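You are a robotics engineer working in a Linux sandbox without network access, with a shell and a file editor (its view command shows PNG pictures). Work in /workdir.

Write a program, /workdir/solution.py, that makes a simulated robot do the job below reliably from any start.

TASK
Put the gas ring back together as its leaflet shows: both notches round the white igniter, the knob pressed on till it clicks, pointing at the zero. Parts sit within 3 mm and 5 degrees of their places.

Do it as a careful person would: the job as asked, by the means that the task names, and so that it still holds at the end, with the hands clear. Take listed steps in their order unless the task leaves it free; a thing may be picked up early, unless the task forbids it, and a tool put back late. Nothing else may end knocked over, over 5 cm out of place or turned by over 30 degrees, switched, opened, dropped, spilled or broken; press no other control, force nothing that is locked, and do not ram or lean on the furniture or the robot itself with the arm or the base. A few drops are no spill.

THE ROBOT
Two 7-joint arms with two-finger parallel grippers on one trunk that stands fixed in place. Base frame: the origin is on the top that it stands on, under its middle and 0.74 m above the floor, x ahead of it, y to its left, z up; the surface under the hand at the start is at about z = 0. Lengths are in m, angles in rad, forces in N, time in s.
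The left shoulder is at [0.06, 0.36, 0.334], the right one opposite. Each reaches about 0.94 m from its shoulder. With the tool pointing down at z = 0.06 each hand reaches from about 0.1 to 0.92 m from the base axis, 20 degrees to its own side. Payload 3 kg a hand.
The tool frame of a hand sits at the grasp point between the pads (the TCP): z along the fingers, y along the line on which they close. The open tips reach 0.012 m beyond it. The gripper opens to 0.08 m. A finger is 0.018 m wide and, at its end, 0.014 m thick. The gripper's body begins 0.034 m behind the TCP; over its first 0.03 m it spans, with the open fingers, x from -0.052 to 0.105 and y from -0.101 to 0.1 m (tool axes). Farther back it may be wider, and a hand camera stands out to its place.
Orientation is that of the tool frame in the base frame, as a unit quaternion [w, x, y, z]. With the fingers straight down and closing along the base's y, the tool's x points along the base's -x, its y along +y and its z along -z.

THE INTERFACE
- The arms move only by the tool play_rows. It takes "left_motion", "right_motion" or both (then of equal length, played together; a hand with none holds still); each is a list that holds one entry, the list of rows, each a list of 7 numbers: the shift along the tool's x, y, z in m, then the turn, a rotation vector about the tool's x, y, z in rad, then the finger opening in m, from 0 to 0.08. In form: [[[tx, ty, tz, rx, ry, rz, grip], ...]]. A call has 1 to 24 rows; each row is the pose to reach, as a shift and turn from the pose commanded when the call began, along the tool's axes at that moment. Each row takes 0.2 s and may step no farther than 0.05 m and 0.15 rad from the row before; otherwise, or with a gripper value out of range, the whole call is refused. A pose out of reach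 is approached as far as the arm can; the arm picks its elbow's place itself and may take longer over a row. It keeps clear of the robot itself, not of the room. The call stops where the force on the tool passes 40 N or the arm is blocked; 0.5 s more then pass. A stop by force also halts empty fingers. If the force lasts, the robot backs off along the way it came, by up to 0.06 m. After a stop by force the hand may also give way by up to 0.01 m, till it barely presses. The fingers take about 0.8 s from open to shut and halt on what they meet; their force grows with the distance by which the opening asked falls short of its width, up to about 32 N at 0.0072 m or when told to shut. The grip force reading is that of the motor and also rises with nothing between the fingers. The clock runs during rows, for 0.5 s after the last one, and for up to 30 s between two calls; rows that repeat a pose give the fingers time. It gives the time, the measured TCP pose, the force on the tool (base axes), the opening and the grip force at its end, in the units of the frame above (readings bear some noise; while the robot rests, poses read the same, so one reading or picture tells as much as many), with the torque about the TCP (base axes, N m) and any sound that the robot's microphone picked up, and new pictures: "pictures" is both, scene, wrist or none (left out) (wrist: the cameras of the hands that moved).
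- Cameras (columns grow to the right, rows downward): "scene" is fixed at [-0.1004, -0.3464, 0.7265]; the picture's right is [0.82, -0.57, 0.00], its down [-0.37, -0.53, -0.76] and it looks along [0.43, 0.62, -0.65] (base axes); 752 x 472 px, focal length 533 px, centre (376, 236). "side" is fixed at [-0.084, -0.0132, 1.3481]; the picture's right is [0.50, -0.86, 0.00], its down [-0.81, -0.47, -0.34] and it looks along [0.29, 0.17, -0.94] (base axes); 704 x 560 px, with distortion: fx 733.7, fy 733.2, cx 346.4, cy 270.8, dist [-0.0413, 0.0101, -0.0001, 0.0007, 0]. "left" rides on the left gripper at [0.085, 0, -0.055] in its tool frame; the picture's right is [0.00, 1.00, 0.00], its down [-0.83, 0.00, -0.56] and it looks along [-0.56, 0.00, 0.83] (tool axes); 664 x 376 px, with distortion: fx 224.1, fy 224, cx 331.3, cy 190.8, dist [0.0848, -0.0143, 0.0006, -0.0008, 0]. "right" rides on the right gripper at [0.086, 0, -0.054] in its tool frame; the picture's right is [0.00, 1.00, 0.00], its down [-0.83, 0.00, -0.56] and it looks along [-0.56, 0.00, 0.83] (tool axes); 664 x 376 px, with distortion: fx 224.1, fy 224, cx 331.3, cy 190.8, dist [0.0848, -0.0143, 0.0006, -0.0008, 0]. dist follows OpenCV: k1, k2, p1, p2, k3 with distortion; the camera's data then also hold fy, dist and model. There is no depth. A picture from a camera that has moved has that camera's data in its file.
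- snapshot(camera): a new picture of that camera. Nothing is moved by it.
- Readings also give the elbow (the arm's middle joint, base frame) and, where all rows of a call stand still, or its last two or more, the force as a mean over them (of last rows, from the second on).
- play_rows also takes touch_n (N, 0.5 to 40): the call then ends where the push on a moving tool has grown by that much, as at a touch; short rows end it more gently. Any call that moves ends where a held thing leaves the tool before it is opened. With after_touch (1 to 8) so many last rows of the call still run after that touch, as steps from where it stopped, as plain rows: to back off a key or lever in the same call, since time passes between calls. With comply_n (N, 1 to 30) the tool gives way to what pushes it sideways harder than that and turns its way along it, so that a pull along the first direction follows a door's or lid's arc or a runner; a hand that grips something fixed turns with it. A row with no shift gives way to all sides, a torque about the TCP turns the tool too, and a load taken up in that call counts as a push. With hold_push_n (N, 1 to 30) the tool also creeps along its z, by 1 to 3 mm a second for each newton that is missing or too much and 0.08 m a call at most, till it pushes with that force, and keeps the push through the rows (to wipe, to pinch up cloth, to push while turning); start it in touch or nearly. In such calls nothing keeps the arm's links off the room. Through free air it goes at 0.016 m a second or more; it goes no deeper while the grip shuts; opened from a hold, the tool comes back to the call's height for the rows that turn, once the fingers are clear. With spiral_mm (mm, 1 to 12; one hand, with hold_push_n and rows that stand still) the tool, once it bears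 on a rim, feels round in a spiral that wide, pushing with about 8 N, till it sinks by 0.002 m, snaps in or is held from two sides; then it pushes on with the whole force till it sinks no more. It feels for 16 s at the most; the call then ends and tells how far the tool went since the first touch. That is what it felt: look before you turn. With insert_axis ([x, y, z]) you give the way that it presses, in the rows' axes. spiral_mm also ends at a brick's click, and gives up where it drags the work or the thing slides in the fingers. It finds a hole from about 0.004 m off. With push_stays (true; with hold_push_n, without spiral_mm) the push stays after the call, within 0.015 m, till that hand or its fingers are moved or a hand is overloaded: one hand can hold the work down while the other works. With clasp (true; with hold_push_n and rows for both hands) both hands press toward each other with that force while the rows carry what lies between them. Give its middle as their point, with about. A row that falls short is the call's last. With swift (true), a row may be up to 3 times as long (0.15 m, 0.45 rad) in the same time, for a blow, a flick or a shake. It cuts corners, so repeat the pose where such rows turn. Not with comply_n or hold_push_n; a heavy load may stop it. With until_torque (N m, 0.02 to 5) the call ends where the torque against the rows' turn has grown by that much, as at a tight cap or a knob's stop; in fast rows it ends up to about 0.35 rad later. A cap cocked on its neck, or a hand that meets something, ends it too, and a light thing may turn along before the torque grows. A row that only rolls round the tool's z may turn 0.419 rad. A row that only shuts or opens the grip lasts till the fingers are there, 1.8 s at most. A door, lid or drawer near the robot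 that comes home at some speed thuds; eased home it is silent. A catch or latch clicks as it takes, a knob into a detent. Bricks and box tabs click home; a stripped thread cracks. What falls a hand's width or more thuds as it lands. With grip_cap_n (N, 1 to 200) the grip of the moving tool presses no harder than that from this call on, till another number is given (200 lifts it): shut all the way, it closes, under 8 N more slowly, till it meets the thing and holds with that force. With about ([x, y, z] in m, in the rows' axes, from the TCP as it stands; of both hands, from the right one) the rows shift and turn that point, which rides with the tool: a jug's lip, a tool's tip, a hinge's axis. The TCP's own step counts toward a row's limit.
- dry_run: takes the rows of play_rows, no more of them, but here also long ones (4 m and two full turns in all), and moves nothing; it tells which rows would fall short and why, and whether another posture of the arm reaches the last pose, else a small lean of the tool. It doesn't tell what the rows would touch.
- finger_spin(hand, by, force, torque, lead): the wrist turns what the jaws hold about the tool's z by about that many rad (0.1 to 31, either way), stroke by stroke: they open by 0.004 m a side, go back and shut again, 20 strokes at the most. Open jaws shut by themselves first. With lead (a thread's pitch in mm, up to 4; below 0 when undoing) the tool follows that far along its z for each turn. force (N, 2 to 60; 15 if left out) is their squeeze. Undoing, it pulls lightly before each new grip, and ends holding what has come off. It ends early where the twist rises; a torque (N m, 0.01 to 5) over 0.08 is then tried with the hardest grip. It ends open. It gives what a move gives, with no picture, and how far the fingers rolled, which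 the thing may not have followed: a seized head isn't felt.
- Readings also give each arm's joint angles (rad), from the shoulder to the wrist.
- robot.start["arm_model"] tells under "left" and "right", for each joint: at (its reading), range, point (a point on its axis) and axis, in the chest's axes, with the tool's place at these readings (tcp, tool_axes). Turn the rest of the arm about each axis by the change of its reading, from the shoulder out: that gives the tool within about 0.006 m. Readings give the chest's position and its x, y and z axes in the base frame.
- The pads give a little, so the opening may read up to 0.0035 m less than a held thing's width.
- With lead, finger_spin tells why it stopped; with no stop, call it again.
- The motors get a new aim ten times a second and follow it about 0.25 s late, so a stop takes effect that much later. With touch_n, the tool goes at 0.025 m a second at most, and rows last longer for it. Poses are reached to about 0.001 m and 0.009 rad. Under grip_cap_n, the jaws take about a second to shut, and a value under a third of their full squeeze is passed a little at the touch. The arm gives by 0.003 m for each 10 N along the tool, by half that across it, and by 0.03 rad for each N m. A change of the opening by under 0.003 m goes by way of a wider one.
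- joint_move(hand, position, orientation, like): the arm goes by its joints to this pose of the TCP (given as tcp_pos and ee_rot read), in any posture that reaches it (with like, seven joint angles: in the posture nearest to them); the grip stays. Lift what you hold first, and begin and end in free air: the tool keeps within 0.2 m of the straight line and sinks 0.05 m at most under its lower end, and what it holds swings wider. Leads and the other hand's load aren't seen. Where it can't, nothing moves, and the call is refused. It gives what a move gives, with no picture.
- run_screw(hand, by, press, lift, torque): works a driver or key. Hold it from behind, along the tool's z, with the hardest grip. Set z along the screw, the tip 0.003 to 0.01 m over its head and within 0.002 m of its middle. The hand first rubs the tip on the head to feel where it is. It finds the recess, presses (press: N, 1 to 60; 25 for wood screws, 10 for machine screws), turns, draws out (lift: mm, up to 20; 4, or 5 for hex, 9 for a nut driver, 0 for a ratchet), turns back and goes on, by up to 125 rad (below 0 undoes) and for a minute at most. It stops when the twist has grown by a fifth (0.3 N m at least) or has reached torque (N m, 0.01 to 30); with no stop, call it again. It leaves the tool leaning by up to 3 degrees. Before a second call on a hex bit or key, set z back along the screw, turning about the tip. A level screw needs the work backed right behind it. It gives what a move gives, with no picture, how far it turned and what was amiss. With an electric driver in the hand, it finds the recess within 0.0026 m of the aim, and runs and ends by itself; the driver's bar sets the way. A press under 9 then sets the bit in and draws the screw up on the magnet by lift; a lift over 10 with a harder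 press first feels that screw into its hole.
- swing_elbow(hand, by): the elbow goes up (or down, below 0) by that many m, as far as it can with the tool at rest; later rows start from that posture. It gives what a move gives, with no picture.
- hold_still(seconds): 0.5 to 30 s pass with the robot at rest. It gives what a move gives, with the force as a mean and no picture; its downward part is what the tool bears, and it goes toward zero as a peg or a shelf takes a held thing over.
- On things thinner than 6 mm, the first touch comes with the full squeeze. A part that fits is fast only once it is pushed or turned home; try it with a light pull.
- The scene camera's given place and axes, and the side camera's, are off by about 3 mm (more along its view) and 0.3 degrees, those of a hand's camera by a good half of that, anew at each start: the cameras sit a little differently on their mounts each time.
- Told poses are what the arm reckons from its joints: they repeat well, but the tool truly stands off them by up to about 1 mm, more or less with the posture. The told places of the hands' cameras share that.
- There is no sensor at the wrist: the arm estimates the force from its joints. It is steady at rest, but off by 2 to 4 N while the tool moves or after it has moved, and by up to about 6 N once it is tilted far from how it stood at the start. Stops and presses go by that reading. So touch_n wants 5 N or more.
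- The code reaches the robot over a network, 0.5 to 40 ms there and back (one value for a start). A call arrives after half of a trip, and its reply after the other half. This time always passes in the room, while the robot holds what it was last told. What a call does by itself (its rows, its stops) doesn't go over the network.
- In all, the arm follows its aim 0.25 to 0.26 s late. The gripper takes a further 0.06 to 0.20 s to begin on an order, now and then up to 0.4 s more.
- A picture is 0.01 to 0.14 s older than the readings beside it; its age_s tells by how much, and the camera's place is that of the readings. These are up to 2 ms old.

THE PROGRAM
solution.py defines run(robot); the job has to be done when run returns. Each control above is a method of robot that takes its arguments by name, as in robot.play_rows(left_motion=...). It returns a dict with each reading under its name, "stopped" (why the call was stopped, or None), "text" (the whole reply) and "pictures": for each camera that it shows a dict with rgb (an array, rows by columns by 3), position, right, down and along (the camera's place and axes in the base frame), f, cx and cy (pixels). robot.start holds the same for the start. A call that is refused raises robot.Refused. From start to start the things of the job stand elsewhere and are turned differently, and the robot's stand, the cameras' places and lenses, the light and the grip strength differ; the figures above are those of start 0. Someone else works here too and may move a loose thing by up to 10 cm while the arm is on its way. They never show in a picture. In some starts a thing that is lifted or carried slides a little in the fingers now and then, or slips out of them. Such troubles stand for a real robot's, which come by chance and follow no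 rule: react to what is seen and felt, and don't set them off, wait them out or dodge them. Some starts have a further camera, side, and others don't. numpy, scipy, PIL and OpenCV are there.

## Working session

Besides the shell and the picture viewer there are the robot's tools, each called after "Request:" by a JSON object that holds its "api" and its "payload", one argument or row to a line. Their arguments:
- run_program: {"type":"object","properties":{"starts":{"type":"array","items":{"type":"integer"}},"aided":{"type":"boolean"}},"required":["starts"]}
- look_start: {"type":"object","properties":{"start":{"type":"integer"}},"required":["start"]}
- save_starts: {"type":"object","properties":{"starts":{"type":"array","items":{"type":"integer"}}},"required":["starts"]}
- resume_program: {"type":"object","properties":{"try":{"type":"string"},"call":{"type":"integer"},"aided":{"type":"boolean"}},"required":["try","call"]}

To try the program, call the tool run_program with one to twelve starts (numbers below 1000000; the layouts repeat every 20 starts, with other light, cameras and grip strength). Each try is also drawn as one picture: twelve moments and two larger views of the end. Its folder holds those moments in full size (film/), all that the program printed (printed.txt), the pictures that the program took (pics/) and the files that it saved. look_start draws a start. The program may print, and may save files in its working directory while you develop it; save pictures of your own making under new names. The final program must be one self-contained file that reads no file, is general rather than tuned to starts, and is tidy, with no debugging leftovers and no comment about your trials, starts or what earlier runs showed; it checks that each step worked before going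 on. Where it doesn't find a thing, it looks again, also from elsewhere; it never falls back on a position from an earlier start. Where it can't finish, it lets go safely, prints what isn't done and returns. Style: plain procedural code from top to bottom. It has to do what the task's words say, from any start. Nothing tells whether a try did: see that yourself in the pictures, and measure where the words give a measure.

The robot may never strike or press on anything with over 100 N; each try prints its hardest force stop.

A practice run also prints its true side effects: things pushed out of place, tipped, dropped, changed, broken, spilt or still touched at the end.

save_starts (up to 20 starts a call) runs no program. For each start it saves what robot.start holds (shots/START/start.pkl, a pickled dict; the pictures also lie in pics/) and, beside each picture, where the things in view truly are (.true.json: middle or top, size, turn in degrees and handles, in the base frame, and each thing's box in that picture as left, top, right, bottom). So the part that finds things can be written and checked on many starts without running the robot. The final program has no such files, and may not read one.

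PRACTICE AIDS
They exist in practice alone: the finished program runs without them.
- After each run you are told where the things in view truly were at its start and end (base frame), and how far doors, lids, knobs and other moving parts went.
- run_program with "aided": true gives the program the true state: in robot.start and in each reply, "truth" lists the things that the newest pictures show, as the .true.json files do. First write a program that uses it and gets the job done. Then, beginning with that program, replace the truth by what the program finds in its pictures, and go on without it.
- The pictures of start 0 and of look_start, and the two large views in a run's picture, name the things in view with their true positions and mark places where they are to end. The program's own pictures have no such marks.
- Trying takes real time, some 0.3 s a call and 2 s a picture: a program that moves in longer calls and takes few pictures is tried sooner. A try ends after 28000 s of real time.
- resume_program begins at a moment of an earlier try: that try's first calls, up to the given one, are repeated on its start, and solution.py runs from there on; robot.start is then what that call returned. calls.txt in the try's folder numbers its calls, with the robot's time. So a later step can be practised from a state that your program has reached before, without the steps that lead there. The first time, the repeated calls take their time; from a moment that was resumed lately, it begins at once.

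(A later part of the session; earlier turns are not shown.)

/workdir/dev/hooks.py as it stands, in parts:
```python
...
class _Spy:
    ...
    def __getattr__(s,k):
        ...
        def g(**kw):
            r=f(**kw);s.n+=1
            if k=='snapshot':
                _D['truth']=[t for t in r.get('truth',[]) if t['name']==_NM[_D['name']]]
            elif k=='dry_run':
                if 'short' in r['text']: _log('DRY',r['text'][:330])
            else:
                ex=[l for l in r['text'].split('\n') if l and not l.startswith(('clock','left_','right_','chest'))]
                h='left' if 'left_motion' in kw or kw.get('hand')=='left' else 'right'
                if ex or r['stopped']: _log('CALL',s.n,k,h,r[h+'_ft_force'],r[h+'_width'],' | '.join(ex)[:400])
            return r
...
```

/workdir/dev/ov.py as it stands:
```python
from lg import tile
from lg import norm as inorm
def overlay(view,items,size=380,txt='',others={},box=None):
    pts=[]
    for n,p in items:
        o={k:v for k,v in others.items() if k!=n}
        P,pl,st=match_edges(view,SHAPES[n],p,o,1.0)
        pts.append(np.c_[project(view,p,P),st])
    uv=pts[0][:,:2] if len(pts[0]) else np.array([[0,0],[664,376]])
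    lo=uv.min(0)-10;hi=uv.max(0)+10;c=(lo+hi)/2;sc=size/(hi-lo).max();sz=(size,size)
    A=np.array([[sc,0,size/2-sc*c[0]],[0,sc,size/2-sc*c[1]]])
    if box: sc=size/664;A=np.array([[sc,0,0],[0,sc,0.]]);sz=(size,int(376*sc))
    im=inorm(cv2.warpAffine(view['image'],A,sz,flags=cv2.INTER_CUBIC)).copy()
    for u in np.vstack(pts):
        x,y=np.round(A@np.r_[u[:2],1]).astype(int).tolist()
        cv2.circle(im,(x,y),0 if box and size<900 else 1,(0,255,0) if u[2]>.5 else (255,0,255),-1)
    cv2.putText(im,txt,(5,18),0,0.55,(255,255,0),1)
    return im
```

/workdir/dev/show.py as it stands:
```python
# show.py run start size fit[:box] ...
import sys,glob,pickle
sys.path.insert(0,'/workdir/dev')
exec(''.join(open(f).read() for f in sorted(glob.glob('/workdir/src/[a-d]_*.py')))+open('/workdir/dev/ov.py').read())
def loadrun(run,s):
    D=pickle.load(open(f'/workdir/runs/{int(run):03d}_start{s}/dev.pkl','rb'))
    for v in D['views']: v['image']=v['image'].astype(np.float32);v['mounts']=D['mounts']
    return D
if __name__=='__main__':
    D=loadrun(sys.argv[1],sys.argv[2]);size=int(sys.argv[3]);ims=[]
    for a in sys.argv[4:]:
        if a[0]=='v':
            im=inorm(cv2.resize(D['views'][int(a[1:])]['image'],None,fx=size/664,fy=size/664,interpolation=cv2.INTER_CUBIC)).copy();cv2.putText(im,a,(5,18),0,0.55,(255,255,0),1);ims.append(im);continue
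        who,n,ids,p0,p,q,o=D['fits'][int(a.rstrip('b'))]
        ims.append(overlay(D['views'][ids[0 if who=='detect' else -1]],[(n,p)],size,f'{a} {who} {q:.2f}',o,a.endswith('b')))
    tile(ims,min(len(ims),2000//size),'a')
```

```bash
cd /workdir; grep -v "^ *[0-9]*   f" runs/008_start3/log.txt | cut -c1-260 | sed 's/T(\[/T/; s/dheld.*\] \[/[/' | awk '!/watch/ || (++n%2==0)' | head -90
```

```text
    0 CALL 1 play_rows left [0.1, -1.0, -1.4] 0.0799 left joints allow a turn about the tool's z of: [4.014, -1.571] | right joints allow a turn about the tool's z of: [1.92, -4.014]
    0 CALL 2 play_rows left [0.0, -0.8, -1.7] 0.0799 left joints allow a turn about the tool's z of: [3.84, -2.094] | right joints allow a turn about the tool's z of: [1.745, -4.014]
    3 CALL 5 play_rows left [0.0, -0.9, -1.9] 0.0799 left joints allow a turn about the tool's z of: [3.142, -2.443] | right joints allow a turn about the tool's z of: [1.222, -5.236]
    6 CALL 8 play_rows left [1.0, -0.6, 0.0] 0.0799 left joints allow a turn about the tool's z of: [4.014, -1.571] | right joints allow a turn about the tool's z of: [2.094, -3.665]
   10 CALL 11 play_rows left [1.1, -1.2, -1.2] 0.0799 left joints allow a turn about the tool's z of: [3.84, -1.92] | right joints allow a turn about the tool's z of: [1.745, -3.84]
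   12 CALL 14 play_rows left [-0.8, -1.2, -0.9] 0.0799 left joints allow a turn about the tool's z of: [3.665, -2.094] | right joints allow a turn about the tool's z of: [1.571, -4.014]
   13 CALL 17 play_rows left [0.4, -0.1, -1.4] 0.0799 left joints allow a turn about the tool's z of: [4.712, -3.316] | right joints allow a turn about the tool's z of: [1.571, -4.189]
   15 CALL 20 play_rows left [-1.0, -0.3, -1.4] 0.0799 left joints allow a turn about the tool's z of: [4.014, -2.967] | right joints allow a turn about the tool's z of: [1.92, -5.061]
   16 CALL 23 play_rows left [0.8, 0.0, -1.2] 0.0799 left joints allow a turn about the tool's z of: [4.014, -1.745] | right joints allow a turn about the tool's z of: [3.316, -4.887]
   18 MOUNT [-0.20 -1.17 3.81|-0.27 0.18 -0.13] [0.65 -1.68 -3.37|0.04 0.05 -0.09]
   18 CALL 26 play_rows right [1.3, -3.6, -3.2] 0.0799 right joints allow a turn about the tool's z of: [3.84, -3.84]
   23 CALL 28 play_rows left [-0.6, 1.4, -0.1] 0.0799 left joints allow a turn about the tool's z of: [2.967, -3.491]
   28 CALL 29 play_rows left [0.5, -0.1, 0.4] 0.0799 left joints allow a turn about the tool's z of: [2.793, -3.665]
   30 CALL 32 play_rows left [0.5, 0.2, -0.5] 0.0799 left joints allow a turn about the tool's z of: [4.189, -2.269]
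   33 CALL 35 play_rows left [-0.8, -0.6, -1.0] 0.0799 left joints allow a turn about the tool's z of: [1.571, -4.887]
   38 CALL 36 play_rows left [-0.2, 0.3, -0.5] 0.0799 left joints allow a turn about the tool's z of: [1.396, -5.061]
   40 CALL 38 play_rows left [-0.1, -0.7, -0.7] 0.0799 left joints allow a turn about the tool's z of: [3.316, -4.363]
   45 CALL 39 play_rows left [-1.9, -0.9, -1.5] 0.0799 left joints allow a turn about the tool's z of: [3.84, -3.84]
   47 CALL 41 play_rows right [0.9, -1.7, -1.0] 0.0799 right joints allow a turn about the tool's z of: [2.967, -2.967]
   52 CALL 42 play_rows right [0.4, -1.9, -0.7] 0.0799 right joints allow a turn about the tool's z of: [2.618, -2.967]
   56 CALL 45 play_rows right [2.1, -1.3, -0.1] 0.0799 right joints allow a turn about the tool's z of: [4.189, -1.571]
   59 CALL 48 play_rows right [1.4, -1.9, 0.0] 0.0799 right joints allow a turn about the tool's z of: [1.571, -4.014]
   64 CALL 49 play_rows right [2.6, -2.0, -2.1] 0.0799 right joints allow a turn about the tool's z of: [1.396, -4.189]
   66 MOUNT [0.13 0.59 4.16|-0.26 0.21 -0.06] [1.24 -1.38 -2.86|-0.09 0.09 -0.06]
   66 CALL 51 play_rows right [1.0, -1.6, 0.4] 0.0799 right joints allow a turn about the tool's z of: [2.094, -4.538]
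   83 CALL 52 play_rows right [3.0, 1.0, 1.4] 0.0799 right joints allow a turn about the tool's z of: [3.84, -3.84]
   88 CALL 53 play_rows right [1.6, -3.2, -0.2] 0.0799 right joints allow a turn about the tool's z of: [3.84, -3.84]
   89 PLAN pan left call 55 pitch 0 r0.601 tw-4 yaw-113 -> r0.414 tw52 yaw-30 cost 0.6 (361.6 59.7 58.0|-90.1 0.0 0.0)
   89 CALL 57 play_rows left [0.5, 0.6, -1.8] 0.0239 left joints allow a turn about the tool's z of: [2.793, -2.967]
   95 CALL 58 play_rows left [0.4, -0.3, 0.4] 0.0239 left joints allow a turn about the tool's z of: [3.491, -3.491]
   99 CALL 60 play_rows left [-0.6, -0.2, -0.6] 0.0239 left joints allow a turn about the tool's z of: [3.491, -3.491]
  104 CALL 62 play_rows left [0.7, 0.7, 0.2] 0.0239 left joints allow a turn about the tool's z of: [3.491, -3.491]
  106 CALL 64 play_rows left [0.4, 0.5, 0.4] 0.0025 left joints allow a turn about the tool's z of: [3.491, -3.491]
  108 PICK pan [-0.87 -0.23 -0.71|-0.02 -0.22 0.03] 0.0025 28.0
  108 CALL 66 play_rows left [-0.7, 0.1, -0.8] 0.0025 left joints allow a turn about the tool's z of: [3.491, -3.491]
  110 CALL 67 play_rows left [-0.4, -1.7, -1.1] 0.0025 left joints allow a turn about the tool's z of: [3.665, -2.094]
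  114 CALL 68 play_rows left [0.4, -1.1, -1.3] 0.0025 left joints allow a turn about the tool's z of: [3.665, -1.92]
  117 CALL 70 play_rows left [-0.5, -0.5, -1.3] 0.0025 left joints allow a turn about the tool's z of: [3.665, -1.92]
  118  watch pan c71 (-0.1 -0.1 47.4|0.4 0.0 -0.3) [-0.5, -0.5, -1.3] 0.0025 T0.361, 0.064] y-91.0 t1 z0.106)
  118 CALL 72 play_rows left [-0.5, 0.2, -0.4] 0.0025 left joints allow a turn about the tool's z of: [3.84, -1.92]
  120 CALL 74 play_rows left [-0.5, 0.1, -1.5] 0.0025 left joints allow a turn about the tool's z of: [3.84, -1.92]
  121  watch pan c75 (0.5 -0.4 31.8|0.0 0.3 0.1) [-0.5, 0.1, -1.5] 0.0025 T0.36, 0.063] y-91.0 t1 z0.09)
  121 CALL 76 play_rows left [0.1, 0.0, -1.6] 0.0025 left joints allow a turn about the tool's z of: [4.538, -1.92]
  122 CALL 78 play_rows left [0.5, -0.2, -1.3] 0.0025 left joints allow a turn about the tool's z of: [4.538, -1.92]
  123  watch pan c79 (0.2 -0.2 28.7|-0.2 -0.1 0.0) [0.5, -0.2, -1.3] 0.0025 T0.361, 0.064] y-92.0 t0 z0.088)
  123 CALL 80 play_rows left [1.5, -0.8, 4.7] 0.0032 left joints allow a turn about the tool's z of: [4.538, -2.793]
  125 LOWER pan True
  125 CALL 82 play_rows left [-0.2, -0.3, -0.2] 0.014 left joints allow a turn about the tool's z of: [4.538, -2.793]
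  128 CALL 83 play_rows left [0.9, 0.3, 0.5] 0.014 left joints allow a turn about the tool's z of: [3.84, -1.92]
  129 CALL 85 play_rows left [-0.9, -1.0, -0.6] 0.014 left joints allow a turn about the tool's z of: [3.665, -1.92]
  130 LETGO pan False (2.7 5.3 -6.2|-0.6 -1.6 1.1)
  130 DONE pan True
  130 CALL 87 play_rows left [-0.1, 0.2, -0.1] 0.0796 left joints allow a turn about the tool's z of: [4.189, -2.443]
  136 CALL 88 play_rows left [-0.4, 0.1, -0.1] 0.0796 left joints allow a turn about the tool's z of: [3.665, -2.793]
  140 PLAN crown right call 90 pitch 0 r0.734 tw-144 yaw-40 -> r0.517 tw20 yaw120 cost 3.8 (360.9 59.8 64.8|-90.2 -0.1 -0.1)
  140 CALL 92 play_rows right [2.4, -2.4, -1.9] 0.0799 right joints allow a turn about the tool's z of: [1.571, -4.014]
  146 CALL 93 play_rows right [1.9, -2.8, -0.8] 0.0799 right joints allow a turn about the tool's z of: [0.349, -5.585]
  151 CALL 94 play_rows right [2.5, -1.9, -0.8] 0.0799 right joints allow a turn about the tool's z of: [0.524, -5.76]
  154 CALL 96 play_rows right [0.4, -0.6, -0.1] 0.0799 right joints allow a turn about the tool's z of: [0.524, -5.76]
  158 CALL 98 play_rows right [0.4, -1.7, -0.6] 0.0799 right joints allow a turn about the tool's z of: [0.524, -5.76]
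  161 CALL 100 play_rows right [2.5, -2.3, -2.1] 0.0572 right joints allow a turn about the tool's z of: [0.524, -5.76]
  163 PICK crown [0.65 -0.29 -0.48|0.21 -0.63 0.06] 0.0572 27.6
  163 CALL 102 play_rows right [1.8, -2.6, -1.0] 0.0 right joints allow a turn about the tool's z of: [0.524, -5.76] | stopped in row 5 (right hand): the held thing left the tool; the commanded pose is now the measured one
  166 CALL 103 play_rows right [1.8, -1.3, -1.5] 0.0 right joints allow a turn about the tool's z of: [1.396, -4.189]
  171 CALL 104 play_rows right [1.0, -2.3, -1.7] 0.0 right joints allow a turn about the tool's z of: [3.84, -3.84]
  175 CALL 106 play_rows left [0.8, -0.2, -0.7] 0.0796 left joints allow a turn about the tool's z of: [3.665, -4.014]
  180 CALL 107 play_rows left [0.5, 0.0, 0.2] 0.0796 left joints allow a turn about the tool's z of: [3.491, -3.665]
  182 CALL 110 play_rows left [0.4, 0.3, 0.1] 0.0796 left joints allow a turn about the tool's z of: [1.571, -4.363]
  186 CALL 113 play_rows left [0.7, -0.6, -0.6] 0.0796 left joints allow a turn about the tool's z of: [4.712, -2.443]
  191 CALL 114 play_rows left [-0.3, 0.7, -0.9] 0.0796 left joints allow a turn about the tool's z of: [5.061, -2.094]
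  192 SEARCH crown True
  192 CALL 116 play_rows left [-0.6, -1.7, -0.4] 0.0796 left joints allow a turn about the tool's z of: [4.363, -2.443]
  200 CALL 117 play_rows left [-0.5, -0.8, -0.6] 0.0796 left joints allow a turn about the tool's z of: [3.665, -2.793]
  203 PLAN crown right call 119 pitch 0 r0.744 tw-138 yaw-33 -> r0.517 tw20 yaw120 cost 2.3 (360.9 59.8 64.8|-90.2 -0.1 -0.1)
  203 CALL 121 play_rows right [1.6, -0.8, -1.9] 0.0794 right joints allow a turn about the tool's z of: [1.222, -4.538]
  209 CALL 122 play_rows right [2.0, -1.9, -1.4] 0.0794 right joints allow a turn about the tool's z of: [0.698, -5.585]
  213 CALL 124 play_rows right [0.9, -3.5, -0.6] 0.0794 right joints allow a turn about the tool's z of: [0.698, -5.585]
  217 CALL 126 play_rows right [2.6, -0.5, 0.2] 0.0794 right joints allow a turn about the tool's z of: [0.698, -5.585]
  220 CALL 128 play_rows right [2.6, -0.5, 0.3] 0.0574 right joints allow a turn about the tool's z of: [0.698, -5.585]
  222 PICK crown [0.70 -0.22 -0.04|-0.16 -0.13 -0.04] 0.0574 28.0
  222 CALL 130 play_rows right [1.3, 0.3, -1.9] 0.0574 right joints allow a turn about the tool's z of: [0.698, -5.585]
  224 CALL 131 play_rows right [1.6, -0.6, -1.2] 0.0574 right joints allow a turn about the tool's z of: [2.094, -4.712]
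  229 CALL 132 play_rows right [3.9, -2.4, -2.1] 0.0574 right joints allow a turn about the tool's z of: [2.967, -3.491]
  234 CALL 133 play_rows right [1.8, -0.3, -1.9] 0.0574 right joints allow a turn about the tool's z of: [3.316, -3.142]
  236  watch crown c134 (-0.4 -0.9 46.5|-0.1 0.0 -0.0) [1.8, -0.3, -1.9] 0.0574 T0.361, 0.06] y-90.0 t0 z0.11)
  236 CALL 135 play_rows right [0.8, -0.2, -0.7] 0.0574 right joints allow a turn about the tool's z of: [3.316, -3.142]
  237 CALL 137 play_rows right [1.1, -1.0, -1.0] 0.0574 right joints allow a turn about the tool's z of: [3.84, -3.142]
  239  watch crown c138 (0.1 0.3 22.3|-0.1 -0.1 -0.0) [1.1, -1.0, -1.0] 0.0574 T0.362, 0.06] y-90.0 t0 z0.086)
  239 CALL 139 play_rows right [-0.4, -2.1, -0.2] 0.0574 right joints allow a turn about the tool's z of: [3.84, -3.142]
  240 CALL 141 play_rows right [0.1, -1.8, -0.5] 0.0574 right joints allow a turn about the tool's z of: [3.84, -3.142]
```

View /workdir/runs/008_start3/film.png

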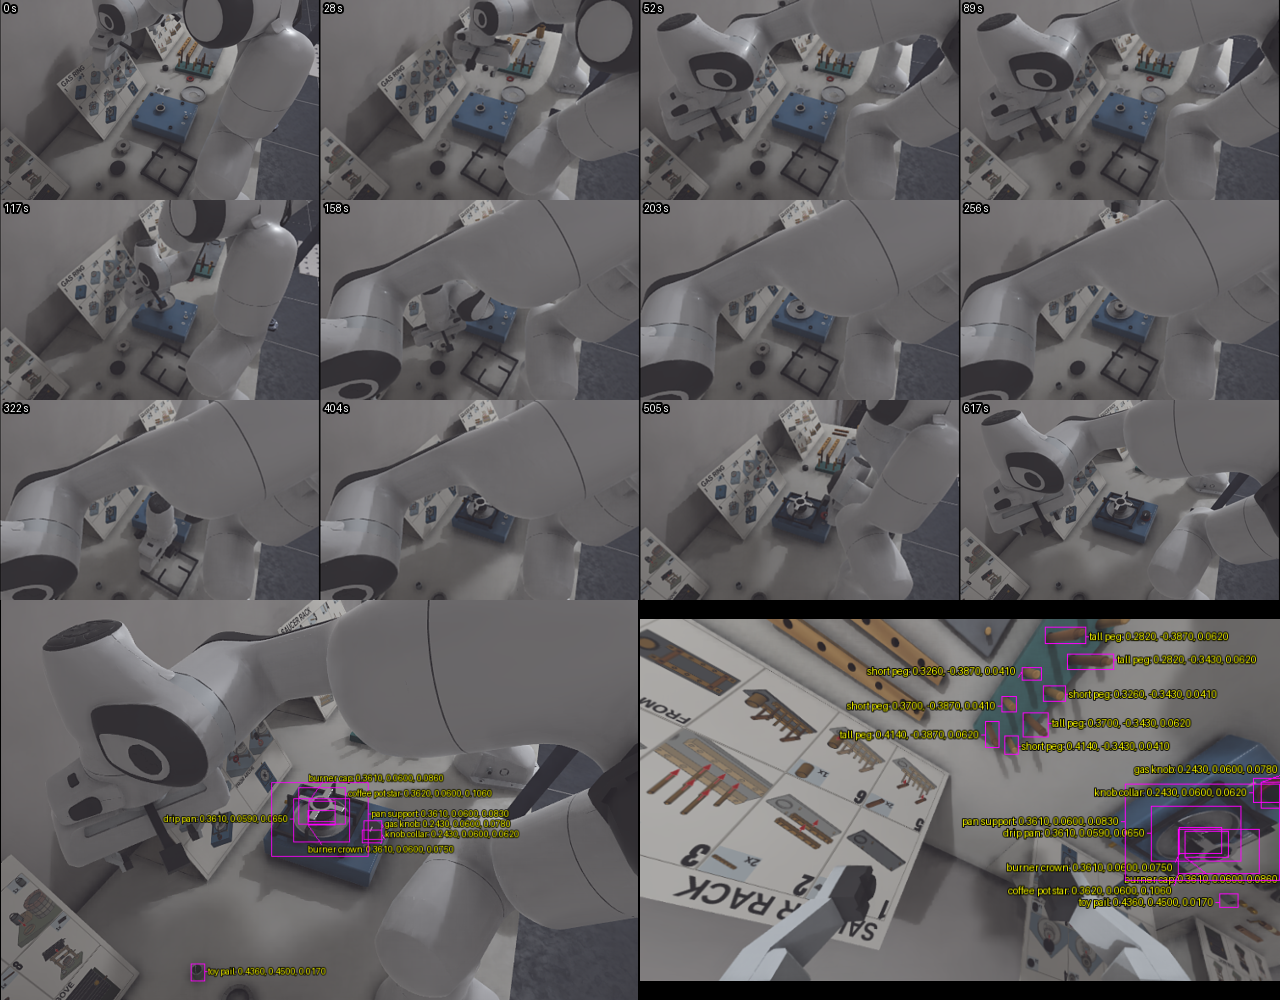

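```bash
cd /workdir; sed -i "s/if l and not l.startswith(('clock','left_','right_','chest'))/if l and 'joints allow' not in l and not l.startswith(('clock','left_','right_','chest'))/" dev/hooks.py; sed -E 's/(left|right) joints allow a turn about the tool.s z of: \[[^]]*\]( \| )?//g' runs/008_start3/log.txt | grep -Ev "CALL.*\] [0-9.]+ *$" > /tmp/l.txt; grep -v "  f[0-9]\|watch" /tmp/l.txt | cut -c1-250; grep -B12 "LETGO pan" /tmp/l.txt; grep -A200 "PLAN knob" /tmp/l.txt | cut -c1-200 | head -60
```

```text
   18 MOUNT [-0.20 -1.17 3.81|-0.27 0.18 -0.13] [0.65 -1.68 -3.37|0.04 0.05 -0.09]
   66 MOUNT [0.13 0.59 4.16|-0.26 0.21 -0.06] [1.24 -1.38 -2.86|-0.09 0.09 -0.06]
   89 PLAN pan left call 55 pitch 0 r0.601 tw-4 yaw-113 -> r0.414 tw52 yaw-30 cost 0.6 (361.6 59.7 58.0|-90.1 0.0 0.0)
  108 PICK pan [-0.87 -0.23 -0.71|-0.02 -0.22 0.03] 0.0025 28.0
  125 LOWER pan True
  130 LETGO pan False (2.7 5.3 -6.2|-0.6 -1.6 1.1)
  130 DONE pan True
  140 PLAN crown right call 90 pitch 0 r0.734 tw-144 yaw-40 -> r0.517 tw20 yaw120 cost 3.8 (360.9 59.8 64.8|-90.2 -0.1 -0.1)
  163 PICK crown [0.65 -0.29 -0.48|0.21 -0.63 0.06] 0.0572 27.6
  163 CALL 102 play_rows right [1.8, -2.6, -1.0] 0.0 stopped in row 5 (right hand): the held thing left the tool; the commanded pose is now the measured one
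  192 SEARCH crown True
  203 PLAN crown right call 119 pitch 0 r0.744 tw-138 yaw-33 -> r0.517 tw20 yaw120 cost 2.3 (360.9 59.8 64.8|-90.2 -0.1 -0.1)
  222 PICK crown [0.70 -0.22 -0.04|-0.16 -0.13 -0.04] 0.0574 28.0
  245 LOWER crown True
  250 LETGO crown True (0.3 0.1 0.5|-0.1 -0.4 0.3)
  250 DONE crown True
  259 PLAN cap left call 157 pitch 0 r0.353 tw7 yaw-38 -> r0.425 tw-15 yaw-105 cost 1.3 (361.2 59.8 79.0|-60.1 0.1 0.1)
  274 PICK cap [0.47 -0.45 0.11|-0.05 -0.13 -1.15] 0.0563 27.7
  289 LOWER cap True
  294 LETGO cap True (-0.8 -0.3 0.5|30.2 1.8 1.1)
  294 DONE cap True
  305 PLAN support right call 193 pitch 0 r0.668 tw54 yaw171 -> r0.480 tw-6 yaw90 cost 0.7 (361.2 59.4 57.7|-0.2 -0.0 -0.0)
  324 PICK support [-0.28 -0.25 -0.22|0.24 -0.18 -0.13] 0.0059 27.8
  339 SEARCH support True
  339 DRY right hand would fall short: row 6 (row 6: the arm would meet the other arm; short by 0.005 m and 0.052 rad; another posture of the arm reaches the last pose)
  339 PLAN support right call 217 pitch 0 r0.670 tw55 yaw171 -> r0.480 tw-6 yaw90 cost 0.7 (361.2 59.4 57.7|-0.2 -0.0 -0.0)
  355 PICK support [0.08 -0.28 -0.16|-0.17 -0.39 -0.05] 0.0059 28.3
  371 LOWER support True
  375 LETGO support True (-0.7 -0.1 -1.4|90.1 0.4 -0.2)
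  375 DONE support True
  375 PLAN star right call 250 pitch -0 r0.449 tw6 yaw85 -> r0.517 tw35 yaw135 cost 2.5 (360.8 60.6 99.3|89.8 -0.1 -0.1)
  388 PICK star [-0.27 -0.34 1.05|0.03 0.16 -0.02] 0.0455 28.2
  401 LOWER star True
  405 LETGO star True (0.2 -0.2 0.5|89.5 -0.2 0.0)
  405 DONE star True
  417 PLAN collar left call 284 pitch -21 r0.628 tw11 yaw-98 -> r0.338 tw131 yaw15 cost 6.4 (241.8 60.6 57.3|119.7 -0.1 -0.6)
  463 SEARCH collar True
  463 PICK collar None 0.0599 0.1
  470 PLAN collar left call 308 pitch -21 r0.621 tw23 yaw-87 -> r0.338 tw131 yaw15 cost 5.4 (241.8 60.6 57.3|104.7 -0.3 -0.6)
  488 PICK collar [-0.56 -0.99 -1.04|-0.19 0.13 0.22] 0.0378 28.1
  505 CALL 331 play_rows left [-0.1, -0.6, -0.4] 0.0378 stopped in row 3 (left hand): the force on the tool changed by as much as was asked; the commanded pose now lies on the row's line, as far along as the tool got
  507 LOWER collar False
  517 CALL 351 play_rows left [0.9, 0.0, -0.6] 0.0378 stopped in row 3 (left hand): the force on the tool changed by as much as was asked; the commanded pose now lies on the row's line, as far along as the tool got
  518 LOWER collar False
  524 CALL 361 play_rows left [0.0, 0.2, 0.6] 0.0378 stopped in row 4 (left hand): the force on the tool changed by as much as was asked; the commanded pose now lies on the row's line, as far along as the tool got
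  526 LOWER collar True
  530 LETGO collar True (0.2 -0.7 1.3|-165.0 0.0 -1.3)
  530 DONE collar True
  542 PLAN knob right call 372 pitch 10 r0.437 tw29 yaw85 -> r0.463 tw-123 yaw-15 cost 6.0 (241.9 59.9 66.3|-90.3 0.0 0.4)
  559 PICK knob [0.26 -0.20 0.69|0.26 -0.02 -0.51] 0.0351 27.9
  573 CALL 395 play_rows right [2.6, -2.2, -1.0] 0.0351 heard: snap | stopped in row 6 (right hand): the force on the tool changed by as much as was asked; the commanded pose now lies on the row's line, as far along as the tool got
  579 LOWER knob False
  579 CALL 398 play_rows right [0.3, -1.6, -2.3] 0.0351 stopped in row 5 (right hand): the force on the tool changed by as much as was asked; the commanded pose now lies on the row's line, as far along as the tool got
  581 CALL 400 play_rows right [3.5, -4.0, -1.6] 0.0351 stopped in row 3 (right hand): the force on the tool changed by as much as was asked; the commanded pose now lies on the row's line, as far along as the tool got
  582 CALL 402 play_rows right [-1.8, -5.7, -1.3] 0.0351 heard: pop | stopped in row 12 (right hand): the force on the tool changed by as much as was asked; the commanded pose now lies on the row's line, as far along as the tool got
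  595 CALL 418 play_rows right [0.6, -1.8, -1.7] 0.0351 stopped in row 3 (right hand): the force on the tool changed by as much as was asked; the commanded pose now lies on the row's line, as far along as the tool got
  596 CALL 419 play_rows right [1.4, -13.3, 23.0] 0.0351 heard: snap
  600 LOWER knob True
  605 LETGO knob False (0.8 -4.2 2.2|-1.9 0.6 -9.4)
  605 DONE knob True
  617 END cpu 46
  122  watch pan c77 (0.5 0.0 28.9|0.2 0.0 0.4) dheld [-0.01 -0.01 -0.02|0.00 0.03 0.02] [0.1, 0.0, -1.6] 0.0025 T([0.361, 0.063] y-91.0 t1 z0.088)
  123   f33 pose_in_hand pan v31/1 q0.61 [-0.00 0.01 -0.01|0.00 0.01 -0.01]  
  123   f34 pose_in_hand pan v31/1 q0.63 [-0.07 -0.02 -0.05|-0.49 0.28 0.19]  
  123   f35 sight_stove stove v31/1 q0.65 [0.16 -0.23 0.02|-0.04 -0.04 -0.06]  
  123  watch pan c79 (0.2 -0.2 28.7|-0.2 -0.1 0.0) dheld [-0.00 0.01 -0.01|0.00 0.01 -0.01] [0.5, -0.2, -1.3] 0.0025 T([0.361, 0.064] y-92.0 t0 z0.088)
  125   f36 pose_in_hand pan v32/1 q0.24 [-0.07 0.07 -0.01|-0.02 -0.04 0.00]  
  125   f37 pose_in_hand pan v32/1 q0.26 [-1.25 -0.43 0.69|0.11 0.27 0.11]  
  125   f38 sight_stove stove v32/1 q0.52 [-0.24 -0.53 0.18|-0.02 0.20 -0.05]  
  125  watch pan c81 (2.6 6.1 -5.7|0.2 -0.5 0.2) dheld [1.13 4.24 -7.07|0.21 0.16 0.03] [1.5, -0.8, 4.7] 0.0032 T([0.362, 0.063] y-91.0 t11 z0.059)
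  125 LOWER pan True
  130   f39 sight_stove stove v34/2 q0.65 [1.00 1.12 -0.77|0.35 0.25 0.87]  
  130   f40 let_go pan v34/2 q0.45 [1.27 0.01 -1.26|1.34 -0.88 -0.00] T([0.362, 0.059] y-92.0 t0 z0.058)
  130 LETGO pan False (2.7 5.3 -6.2|-0.6 -1.6 1.1)
  542 PLAN knob right call 372 pitch 10 r0.437 tw29 yaw85 -> r0.463 tw-123 yaw-15 cost 6.0 (241.9 59.9 66.3|-90.3 0.0 0.4)
  550   f254 pick knob v133/1 q0.83 [-0.31 0.13 -0.48|0.01 0.01 -1.10] (485.9 -312.4 -0.2|9.2 0.0 0.0) T([0.487, -0.312] y9.0 t0 z0.0)
  550   f255 pick knob v133/1 q0.83 [0.04 0.15 -0.39|0.02 -0.01 -0.05] (485.9 -312.3 -0.6|8.2 0.0 0.0) T([0.487, -0.312] y9.0 t0 z0.0)
  554   f256 pick knob v134/1 q0.88 [0.13 0.39 0.17|-0.01 -0.00 -0.24] (486.0 -311.9 -0.5|7.9 -0.0 0.0) T([0.487, -0.312] y9.0 t0 z0.0)
  554   f257 pick knob v134/2 q0.87 [-0.07 -0.27 0.27|0.01 0.01 -0.98] (486.0 -312.2 -0.2|8.9 0.0 0.0) T([0.487, -0.312] y9.0 t0 z0.0)
  557   f258 pick knob v135/1 q0.86 [-0.05 0.20 -0.01|0.00 0.02 -0.66] (485.9 -312.0 -0.2|8.3 0.0 0.0) T([0.487, -0.312] y9.0 t0 z0.0)
  557   f259 pick knob v135/3 q0.88 [-0.02 -0.20 0.12|0.01 0.02 -1.06] (485.9 -312.2 -0.1|8.2 0.0 0.0) T([0.487, -0.312] y9.0 t0 z0.0)
  559   f260 pick knob v136/1 q0.78 [0.30 0.04 -0.02|-0.02 0.03 -0.06] (486.2 -312.1 -0.1|8.2 0.1 0.0) T([0.487, -0.312] y9.0 t0 z0.0)
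  559 PICK knob [0.26 -0.20 0.69|0.26 -0.02 -0.51] 0.0351 27.9
  567   f261 pose_in_hand knob v137/1 q0.61 [0.02 0.03 0.00|-0.01 0.00 -0.04]  
  567   f262 pose_in_hand knob v137/1 q0.58 [0.11 0.47 -0.35|0.89 2.14 -0.03]  
  567   f263 sight_stove stove v137/1 q0.60 [-0.13 0.52 0.11|-0.04 -0.05 0.07]  
  567  watch knob c386 (0.7 -1.5 48.8|-0.2 0.1 -0.1) dheld [0.02 0.03 0.00|-0.01 0.00 -0.04] [0.2, -2.6, -1.4] 0.0351 T([0.241, 0.06] y-90.0 t0 z0.115)
  569   f264 pose_in_hand knob v138/1 q0.55 [-0.01 0.01 -0.00|-0.01 0.00 -0.03]  
  569   f265 pose_in_hand knob v138/1 q0.56 [0.06 0.21 -0.20|-0.10 1.35 0.83]  
  569   f266 sight_stove stove v138/1 q0.55 [-0.07 0.01 0.15|-0.09 -0.02 -0.00]  
  569  watch knob c388 (-0.0 0.1 36.1|-0.1 0.1 0.0) dheld [-0.01 0.01 -0.00|-0.01 0.00 -0.03] [1.3, -2.4, 0.0] 0.0351 T([0.243, 0.06] y-89.0 t0 z0.103)
  570   f267 pose_in_hand knob v139/1 q0.54 [0.02 -0.01 -0.01|-0.01 0.01 -0.04]  
  570   f268 pose_in_hand knob v139/1 q0.58 [0.03 0.43 -0.32|1.34 2.51 -0.21]  
  570   f269 sight_stove stove v139/1 q0.54 [0.18 0.71 0.15|0.22 -0.11 -0.17]  
  570  watch knob c390 (0.8 -0.3 26.3|0.3 0.3 0.0) dheld [0.02 -0.01 -0.01|-0.01 0.01 -0.04] [3.9, -2.2, 0.5] 0.0351 T([0.242, 0.06] y-89.0 t1 z0.093)
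  571   f270 pose_in_hand knob v140/1 q0.52 [0.00 0.02 -0.00|-0.00 0.00 -0.02]  
  571   f271 pose_in_hand knob v140/1 q0.53 [0.19 0.28 -0.23|0.31 -0.43 -1.19]  
  571   f272 sight_stove stove v140/1 q0.51 [0.26 -0.12 0.28|0.18 -0.09 -0.14]  
  571  watch knob c392 (-0.3 0.9 21.1|-0.0 -0.1 0.1) dheld [0.00 0.02 -0.00|-0.00 0.00 -0.02] [1.1, -1.3, -2.3] 0.0351 T([0.243, 0.061] y-90.0 t1 z0.087)
  573   f273 pose_in_hand knob v141/1 q0.50 [0.01 0.02 -0.00|-0.01 0.00 -0.02]  
  573   f274 pose_in_hand knob v141/1 q0.50 [0.24 0.32 -0.30|-0.21 -0.97 -1.19]  
  573   f275 sight_stove stove v141/1 q0.50 [0.12 -0.15 0.05|0.16 -0.07 -0.14]  
  573  watch knob c394 (0.1 0.1 18.0|0.1 -0.0 -0.1) dheld [0.01 0.02 -0.00|-0.01 0.00 -0.02] [0.6, -1.2, -0.1] 0.0351 T([0.242, 0.061] y-90.0 t1 z0.084)
  573 CALL 395 play_rows right [2.6, -2.2, -1.0] 0.0351 heard: snap | stopped in row 6 (right hand): the force on the tool changed by as much as was asked; the commanded pose now lies on the row's lin
  579   f276 pose_in_hand knob v142/1 q0.05 [0.03 -0.02 -0.00|0.00 0.00 -0.01]  
  579   f277 pose_in_hand knob v142/1 q0.49 [-0.91 -5.07 2.51|-7.84 -0.79 -1.76]  
  579   f278 sight_stove stove v142/1 q0.47 [0.46 0.22 0.70|0.21 -0.10 -0.19]  
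  579  watch knob c397 (-0.2 -5.3 2.3|1.0 -0.1 -10.6) dheld [-1.09 -5.81 2.78|-10.35 -0.21 0.42] [-1.4, -9.9, 23.7] 0.0351 T([0.243, 0.06] y-90.0 t0 z0.067)
  579 LOWER knob False
  579 CALL 398 play_rows right [0.3, -1.6, -2.3] 0.0351 stopped in row 5 (right hand): the force on the tool changed by as much as was asked; the commanded pose now lies on the row's line, as far alon
  581   f279 pose_in_hand knob v143/1 q0.39 [-0.01 0.13 0.04|-0.02 0.00 -0.03]  
  581   f280 pose_in_hand knob v143/1 q0.43 [-0.37 -0.51 0.43|-1.49 0.66 0.15]  
  581   f281 sight_stove stove v143/1 q0.47 [0.62 0.38 0.47|0.18 -0.08 -0.23]  
  581  watch knob c399 (0.1 -4.8 2.1|0.9 -0.4 -8.3) dheld [-0.01 0.13 0.04|-0.02 0.00 -0.03] [0.3, -1.6, -2.3] 0.0351 T([0.243, 0.06] y-90.0 t0 z0.067)
  581 CALL 400 play_rows right [3.5, -4.0, -1.6] 0.0351 stopped in row 3 (right hand): the force on the tool changed by as much as was asked; the commanded pose now lies on the row's line, as far alon
  582   f282 pose_in_hand knob v144/1 q0.33 [-0.01 0.04 0.01|-0.01 -0.00 -0.02]  
  582   f283 pose_in_hand knob v144/1 q0.38 [-0.33 -1.31 1.27|-1.08 -0.17 0.52]  
  582   f284 sight_stove stove v144/1 q0.47 [-0.09 -0.14 0.26|0.18 -0.18 0.02]  
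  582  watch knob c401 (0.1 -5.9 2.3|0.7 1.2 -12.8) dheld [-0.38 -1.37 0.02|-5.44 1.50 0.19] [3.5, -4.0, -1.6] 0.0351 T([0.243, 0.06] y-90.0 t0 z0.066)
  582 CALL 402 play_rows right [-1.8, -5.7, -1.3] 0.0351 heard: pop | stopped in row 12 (right hand): the force on the tool changed by as much as was asked; the commanded pose now lies on the row's li
  586   f285 pose_in_hand knob v145/1 q0.14 [0.05 0.05 0.04|-0.01 0.01 -0.04]  
  586   f286 pose_in_hand knob v145/1 q0.51 [1.31 5.74 -0.65|7.44 -1.11 0.40]  
  586   f287 sight_stove stove v145/1 q0.44 [-0.53 -1.07 -0.86|-0.34 -0.04 0.34]  
  586  watch knob c403 (1.4 2.4 11.8|-1.2 1.0 5.7) dheld [1.55 6.65 -0.99|9.31 0.22 -0.73] [-1.8, -5.7, -1.3] 0.0351 T([0.242, 0.06] y-90.0 t7 z0.076)
  589   f288 pose_in_hand knob v146/1 q0.57 [-0.04 0.01 0.00|0.00 -0.00 0.00]  
  589   f289 pose_in_hand knob v146/1 q0.57 [-0.08 0.04 0.00|0.11 -0.09 -0.15]  
  589   f290 sight_stove stove v146/1 q0.47 [-0.32 0.15 -0.38|-0.15 0.09 0.08]  
  589  watch knob c405 (-0.8 2.4 17.1|-0.3 0.1 0.6) dheld [-0.04 0.01 0.00|0.00 -0.00 0.00] [0.6, -1.5, -1.9] 0.0351 T([0.243, 0.062] y-90.0 t2 z0.083)
  590   f291 pose_in_hand knob v147/1 q0.64 [-0.04 0.01 0.01|0.01 -0.01 0.01]  
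  590   f292 pose_in_hand knob v147/1 q0.63 [-0.09 -0.09 0.09|0.09 -0.20 0.04]  
  590   f293 sight_stove stove v147/1 q0.46 [0.57 0.72 0.48|0.17 0.09 -0.18]  
  590  watch knob c407 (0.3 -0.5 17.2|0.3 -0.1 -0.4) dheld [-0.04 0.01 0.01|0.01 -0.01 0.01] [0.8, -1.5, -0.8] 0.0351 T([0.241, 0.061] y-89.0 t1 z0.083)
  591   f294 pose_in_hand knob v148/1 q0.61 [-0.03 0.00 0.01|0.01 -0.01 0.01]  
  591   f295 pose_in_hand knob v148/1 q0.60 [-0.06 -0.08 0.08|0.01 -0.57 -0.40]  
```

```bash
cd /workdir; grep -A14 "PLAN pan" /tmp/l.txt | cut -c1-170; grep -A8 -m1 "PICK support" /tmp/l.txt | cut -c1-170;  grep -A9 -m1 "PLAN collar" /tmp/l.txt | cut -c1-170; grep "watch collar" /tmp/l.txt | cut -c1-190 | head -12; grep "f.* sight_stove" /tmp/l.txt | awk '{printf "%s:%s ",$2,$6}'
```

```text
   89 PLAN pan left call 55 pitch 0 r0.601 tw-4 yaw-113 -> r0.414 tw52 yaw-30 cost 0.6 (361.6 59.7 58.0|-90.1 0.0 0.0)
   99   f11 pick pan v22/1 q0.82 [1.26 0.97 2.14|0.05 -0.27 -0.81] (267.0 -156.6 1.6|-174.2 -0.3 0.1) T([0.268, -0.156] y-174.0 t0 z0.0)
   99   f12 pick pan v22/1 q0.82 [0.00 0.00 0.04|0.00 -0.08 -0.16] (267.0 -156.6 1.6|-174.3 -0.4 0.1) T([0.268, -0.156] y-174.0 t0 z0.0)
  104   f13 pick pan v23/1 q0.72 [-0.06 0.56 -0.09|0.08 0.12 0.22] (267.2 -157.2 1.5|-174.1 -0.2 0.1) T([0.268, -0.156] y-174.0 t0 z0.0)
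  104   f14 pick pan v23/2 q0.75 [0.06 -0.19 -0.01|0.08 0.04 -0.14] (267.1 -157.0 1.5|-174.2 -0.2 0.2) T([0.268, -0.156] y-174.0 t0 z0.0)
  106   f15 pick pan v24/1 q0.65 [-0.21 0.09 -0.10|-0.07 -0.22 0.00] (267.3 -157.1 1.4|-174.2 -0.4 0.1) T([0.268, -0.156] y-174.0 t0 z0.0)
  106   f16 pick pan v24/3 q0.71 [0.12 -0.09 0.07|0.09 0.06 0.09] (267.2 -157.0 1.5|-174.2 -0.4 0.2) T([0.268, -0.156] y-174.0 t0 z0.0)
  108   f17 pick pan v25/1 q0.43 [-0.34 -0.78 -0.04|-0.38 0.27 -0.08] (267.4 -156.2 1.4|-174.2 -0.1 -0.1) T([0.269, -0.154] y-177.0 t0 z0.0)
  108 PICK pan [-0.87 -0.23 -0.71|-0.02 -0.22 0.03] 0.0025 28.0
  117   f18 pose_in_hand pan v26/1 q0.29 [-0.12 -0.15 -0.07|-0.14 0.04 -0.07]  
  117   f19 pose_in_hand pan v26/1 q0.59 [1.55 -0.44 -2.00|0.20 -0.33 -2.38]  
  117   f20 sight_stove stove v26/1 q0.64 [-1.17 -0.42 0.71|0.07 -0.20 -0.38]  
  117  watch pan c69 (3.8 -0.9 56.1|-2.1 -0.1 0.3) dheld [1.55 -0.44 -2.00|0.20 -0.33 -2.38] [0.4, -1.1, -1.3] 0.0025 T([0.36, 0.06] y-93.0 t1 z0.114)
  118   f21 pose_in_hand pan v27/1 q0.59 [-0.02 -0.01 -0.03|-0.00 0.06 -0.03]  
  118   f22 pose_in_hand pan v27/1 q0.66 [-0.00 -0.12 -0.23|-0.31 0.18 0.44]  
  324 PICK support [-0.28 -0.25 -0.22|0.24 -0.18 -0.13] 0.0059 27.8
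  339   f119 detect support q0.95 (236.0 279.5 -1.0|81.0 0.0 0.0)
  339 SEARCH support True
  339 DRY right hand would fall short: row 6 (row 6: the arm would meet the other arm; short by 0.005 m and 0.052 rad; another posture of the arm reaches the last pose)
  339 PLAN support right call 217 pitch 0 r0.670 tw55 yaw171 -> r0.480 tw-6 yaw90 cost 0.7 (361.2 59.4 57.7|-0.2 -0.0 -0.0)
  346   f120 pick support v76/1 q0.95 [-0.07 0.28 -0.23|0.10 -0.18 -0.04] (235.7 279.5 -1.2|81.0 -0.2 0.1) T([0.236, 0.279] y-99.0 t0 z0.0)
  346   f121 pick support v76/1 q0.95 [0.01 0.01 -0.01|0.02 -0.03 -0.00] (235.7 279.5 -1.2|81.0 -0.2 0.1) T([0.236, 0.279] y-99.0 t0 z0.0)
  351   f122 pick support v77/1 q0.92 [-0.27 0.18 0.02|-0.03 0.03 0.00] (235.5 279.3 -1.2|81.0 -0.2 0.1) T([0.236, 0.279] y-99.0 t0 z0.0)
  351   f123 pick support v77/2 q0.93 [0.10 -0.10 -0.00|0.01 -0.01 -0.01] (235.6 279.4 -1.2|81.0 -0.2 0.1) T([0.236, 0.279] y-99.0 t0 z0.0)
  417 PLAN collar left call 284 pitch -21 r0.628 tw11 yaw-98 -> r0.338 tw131 yaw15 cost 6.4 (241.8 60.6 57.3|119.7 -0.1 -0.6)
  431   f180 pick collar v102/1 q0.43 [-0.48 0.50 1.44|-0.09 -0.01 -2.88] (320.9 -277.0 1.2|3.8 -0.0 -0.1) T([0.322, -0.277] y-65.0 t0 z0.0)
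  463   f181 detect collar q0.64 (321.4 -277.2 0.0|2.9 0.0 0.0)
  463 SEARCH collar True
  463 PICK collar None 0.0599 0.1
  470 PLAN collar left call 308 pitch -21 r0.621 tw23 yaw-87 -> r0.338 tw131 yaw15 cost 5.4 (241.8 60.6 57.3|104.7 -0.3 -0.6)
  480   f182 pick collar v106/1 q0.49 [-0.80 0.42 1.73|-0.15 0.00 -3.27] (320.6 -276.8 1.8|-0.4 -0.0 -0.1) T([0.322, -0.277] y-65.0 t0 z0.0)
  480   f183 pick collar v106/1 q0.64 [0.02 1.29 1.77|-0.16 0.02 -0.08] (320.6 -275.5 3.5|-0.5 0.0 -0.3) T([0.322, -0.277] y-65.0 t0 z0.0)
  484   f184 pick collar v107/1 q0.78 [0.67 1.54 -0.02|0.01 0.06 0.00] (321.3 -274.0 3.5|-0.5 0.1 -0.3) T([0.322, -0.277] y-65.0 t0 z0.0)
  484   f185 pick collar v107/2 q0.54 [-0.04 -0.78 -0.50|-0.11 0.01 -0.02] (321.3 -274.8 3.0|-0.5 0.1 -0.4) T([0.322, -0.277] y-65.0 t0 z0.0)
  500  watch collar c322 (-2.1 5.2 41.0|-164.8 1.0 -0.4) dheld [-0.62 -7.55 0.50|-0.48 1.16 -0.04] [-0.1, -1.1, 0.2] 0.0378 T([0.251, 0.063] y61.0 t1 z0.098)
  502  watch collar c324 (-0.2 -0.1 28.8|-164.8 -0.0 0.2) dheld [0.00 -0.02 -0.00|0.02 -0.01 -0.00] [-0.2, -1.3, 0.9] 0.0378 T([0.245, 0.061] y61.0 t0 z0.085)
  503  watch collar c326 (-0.1 -0.2 19.4|-165.3 -0.1 -0.5) dheld [-0.06 -0.02 0.01|0.02 0.00 -0.00] [-0.5, -0.5, 0.7] 0.0378 T([0.246, 0.061] y61.0 t0 z0.076)
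  504  watch collar c328 (0.2 0.9 14.0|-165.3 -0.1 -0.1) dheld [0.02 0.00 -0.01|0.00 -0.02 0.00] [-0.4, 0.2, 0.0] 0.0378 T([0.247, 0.061] y61.0 t0 z0.071)
  505  watch collar c330 (0.1 0.2 11.3|-164.9 -0.0 0.1) dheld [-0.00 -0.06 0.03|0.02 0.00 -0.00] [-0.4, -0.3, 0.0] 0.0378 T([0.246, 0.06] y61.0 t0 z0.068)
  507  watch collar c332 (0.6 0.7 5.6|-164.7 -1.0 4.2) dheld [-0.12 -1.18 -0.71|4.19 -0.89 0.05] [-0.1, -0.6, -0.4] 0.0378 T([0.245, 0.06] y61.0 t5 z0.061)
  509  watch collar c334 (-0.6 0.8 29.1|-164.8 0.4 0.3) dheld [0.08 0.05 -0.01|-0.03 -0.00 0.00] [-1.1, -1.5, -0.4] 0.0378 T([0.245, 0.061] y61.0 t1 z0.086)
  510  watch collar c336 (0.1 -0.4 19.6|-165.2 -0.2 -0.2) dheld [0.05 0.00 -0.00|0.02 -0.01 0.00] [-0.8, -1.2, 0.8] 0.0378 T([0.244, 0.06] y61.0 t0 z0.077)
  511  watch collar c338 (0.0 -0.0 13.9|-165.2 -0.2 -0.0) dheld [0.01 -0.01 -0.00|0.01 -0.01 -0.00] [-0.7, -0.9, 0.8] 0.0378 T([0.244, 0.061] y61.0 t0 z0.071)
  512  watch collar c340 (-0.8 0.6 10.9|-165.0 0.3 0.0) dheld [0.09 -0.00 0.02|-0.00 -0.00 0.00] [0.1, -1.0, 0.4] 0.0378 T([0.245, 0.061] y61.0 t0 z0.068)
  513  watch collar c342 (0.6 0.2 9.9|-164.9 -0.2 0.4) dheld [-0.00 -0.01 0.01|0.00 -0.00 0.00] [1.1, -0.6, -0.4] 0.0378 T([0.244, 0.06] y61.0 t1 z0.067)
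  514  watch collar c344 (-0.4 -0.2 10.1|-164.9 0.2 -0.2) dheld [0.05 -0.02 0.01|0.01 0.00 -0.00] [0.9, -0.6, -0.5] 0.0378 T([0.244, 0.061] y61.0 t0 z0.068)
f20:q0.64 f23:q0.56 f26:q0.60 f29:q0.68 f32:q0.70 f35:q0.65 f38:q0.52 f39:q0.65 f58:q0.70 f61:q0.69 f64:q0.71 f67:q0.69 f70:q0.68 f73:q0.68 f76:q0.66 f79:q0.61 f80:q0.69 f91:q0.75 f94:q0.72 f97:q0.71 f100:q0.66 f103:q0.68 f106:q0.67 f109:q0.70 f110:q0.79 f129:q0.72 f132:q0.65 f135:q0.60 f138:q0.57 f141:q0.53 f144:q0.53 f147:q0.55 f148:q0.70 f159:q0.80 f162:q0.80 f165:q0.79 f168:q0.78 f171:q0.76 f174:q0.77 f177:q0.79 f178:q0.75 f191:q0.58 f194:q0.54 f197:q0.55 f200:q0.52 f203:q0.50 f206:q0.51 f209:q0.55 f212:q0.52 f215:q0.50 f218:q0.50 f221:q0.48 f224:q0.49 f227:q0.48 f230:q0.47 f233:q0.49 f236:q0.50 f239:q0.52 f242:q0.52 f245:q0.55 f248:q0.49 f251:q0.51 f252:q0.52 f263:q0.60 f266:q0.55 f269:q0.54 f272:q0.51 f275:q0.50 f278:q0.47 f281:q0.47 f284:q0.47 f287:q0.44 f290:q0.47 f293:q0.46 f296:q0.49 f299:q0.46 f302:q0.47 f305:q0.46 f308:q0.48 f311:q0.41 f312:q0.52 
```

```bash
cd /workdir; python dev/show.py 8 3 490 15 17 34 183 184 188 196 277; cp v/a.png v/b.png; python dev/show.py 8 3 996 35b 76b 203b 275b
```

```text
(no output)
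```

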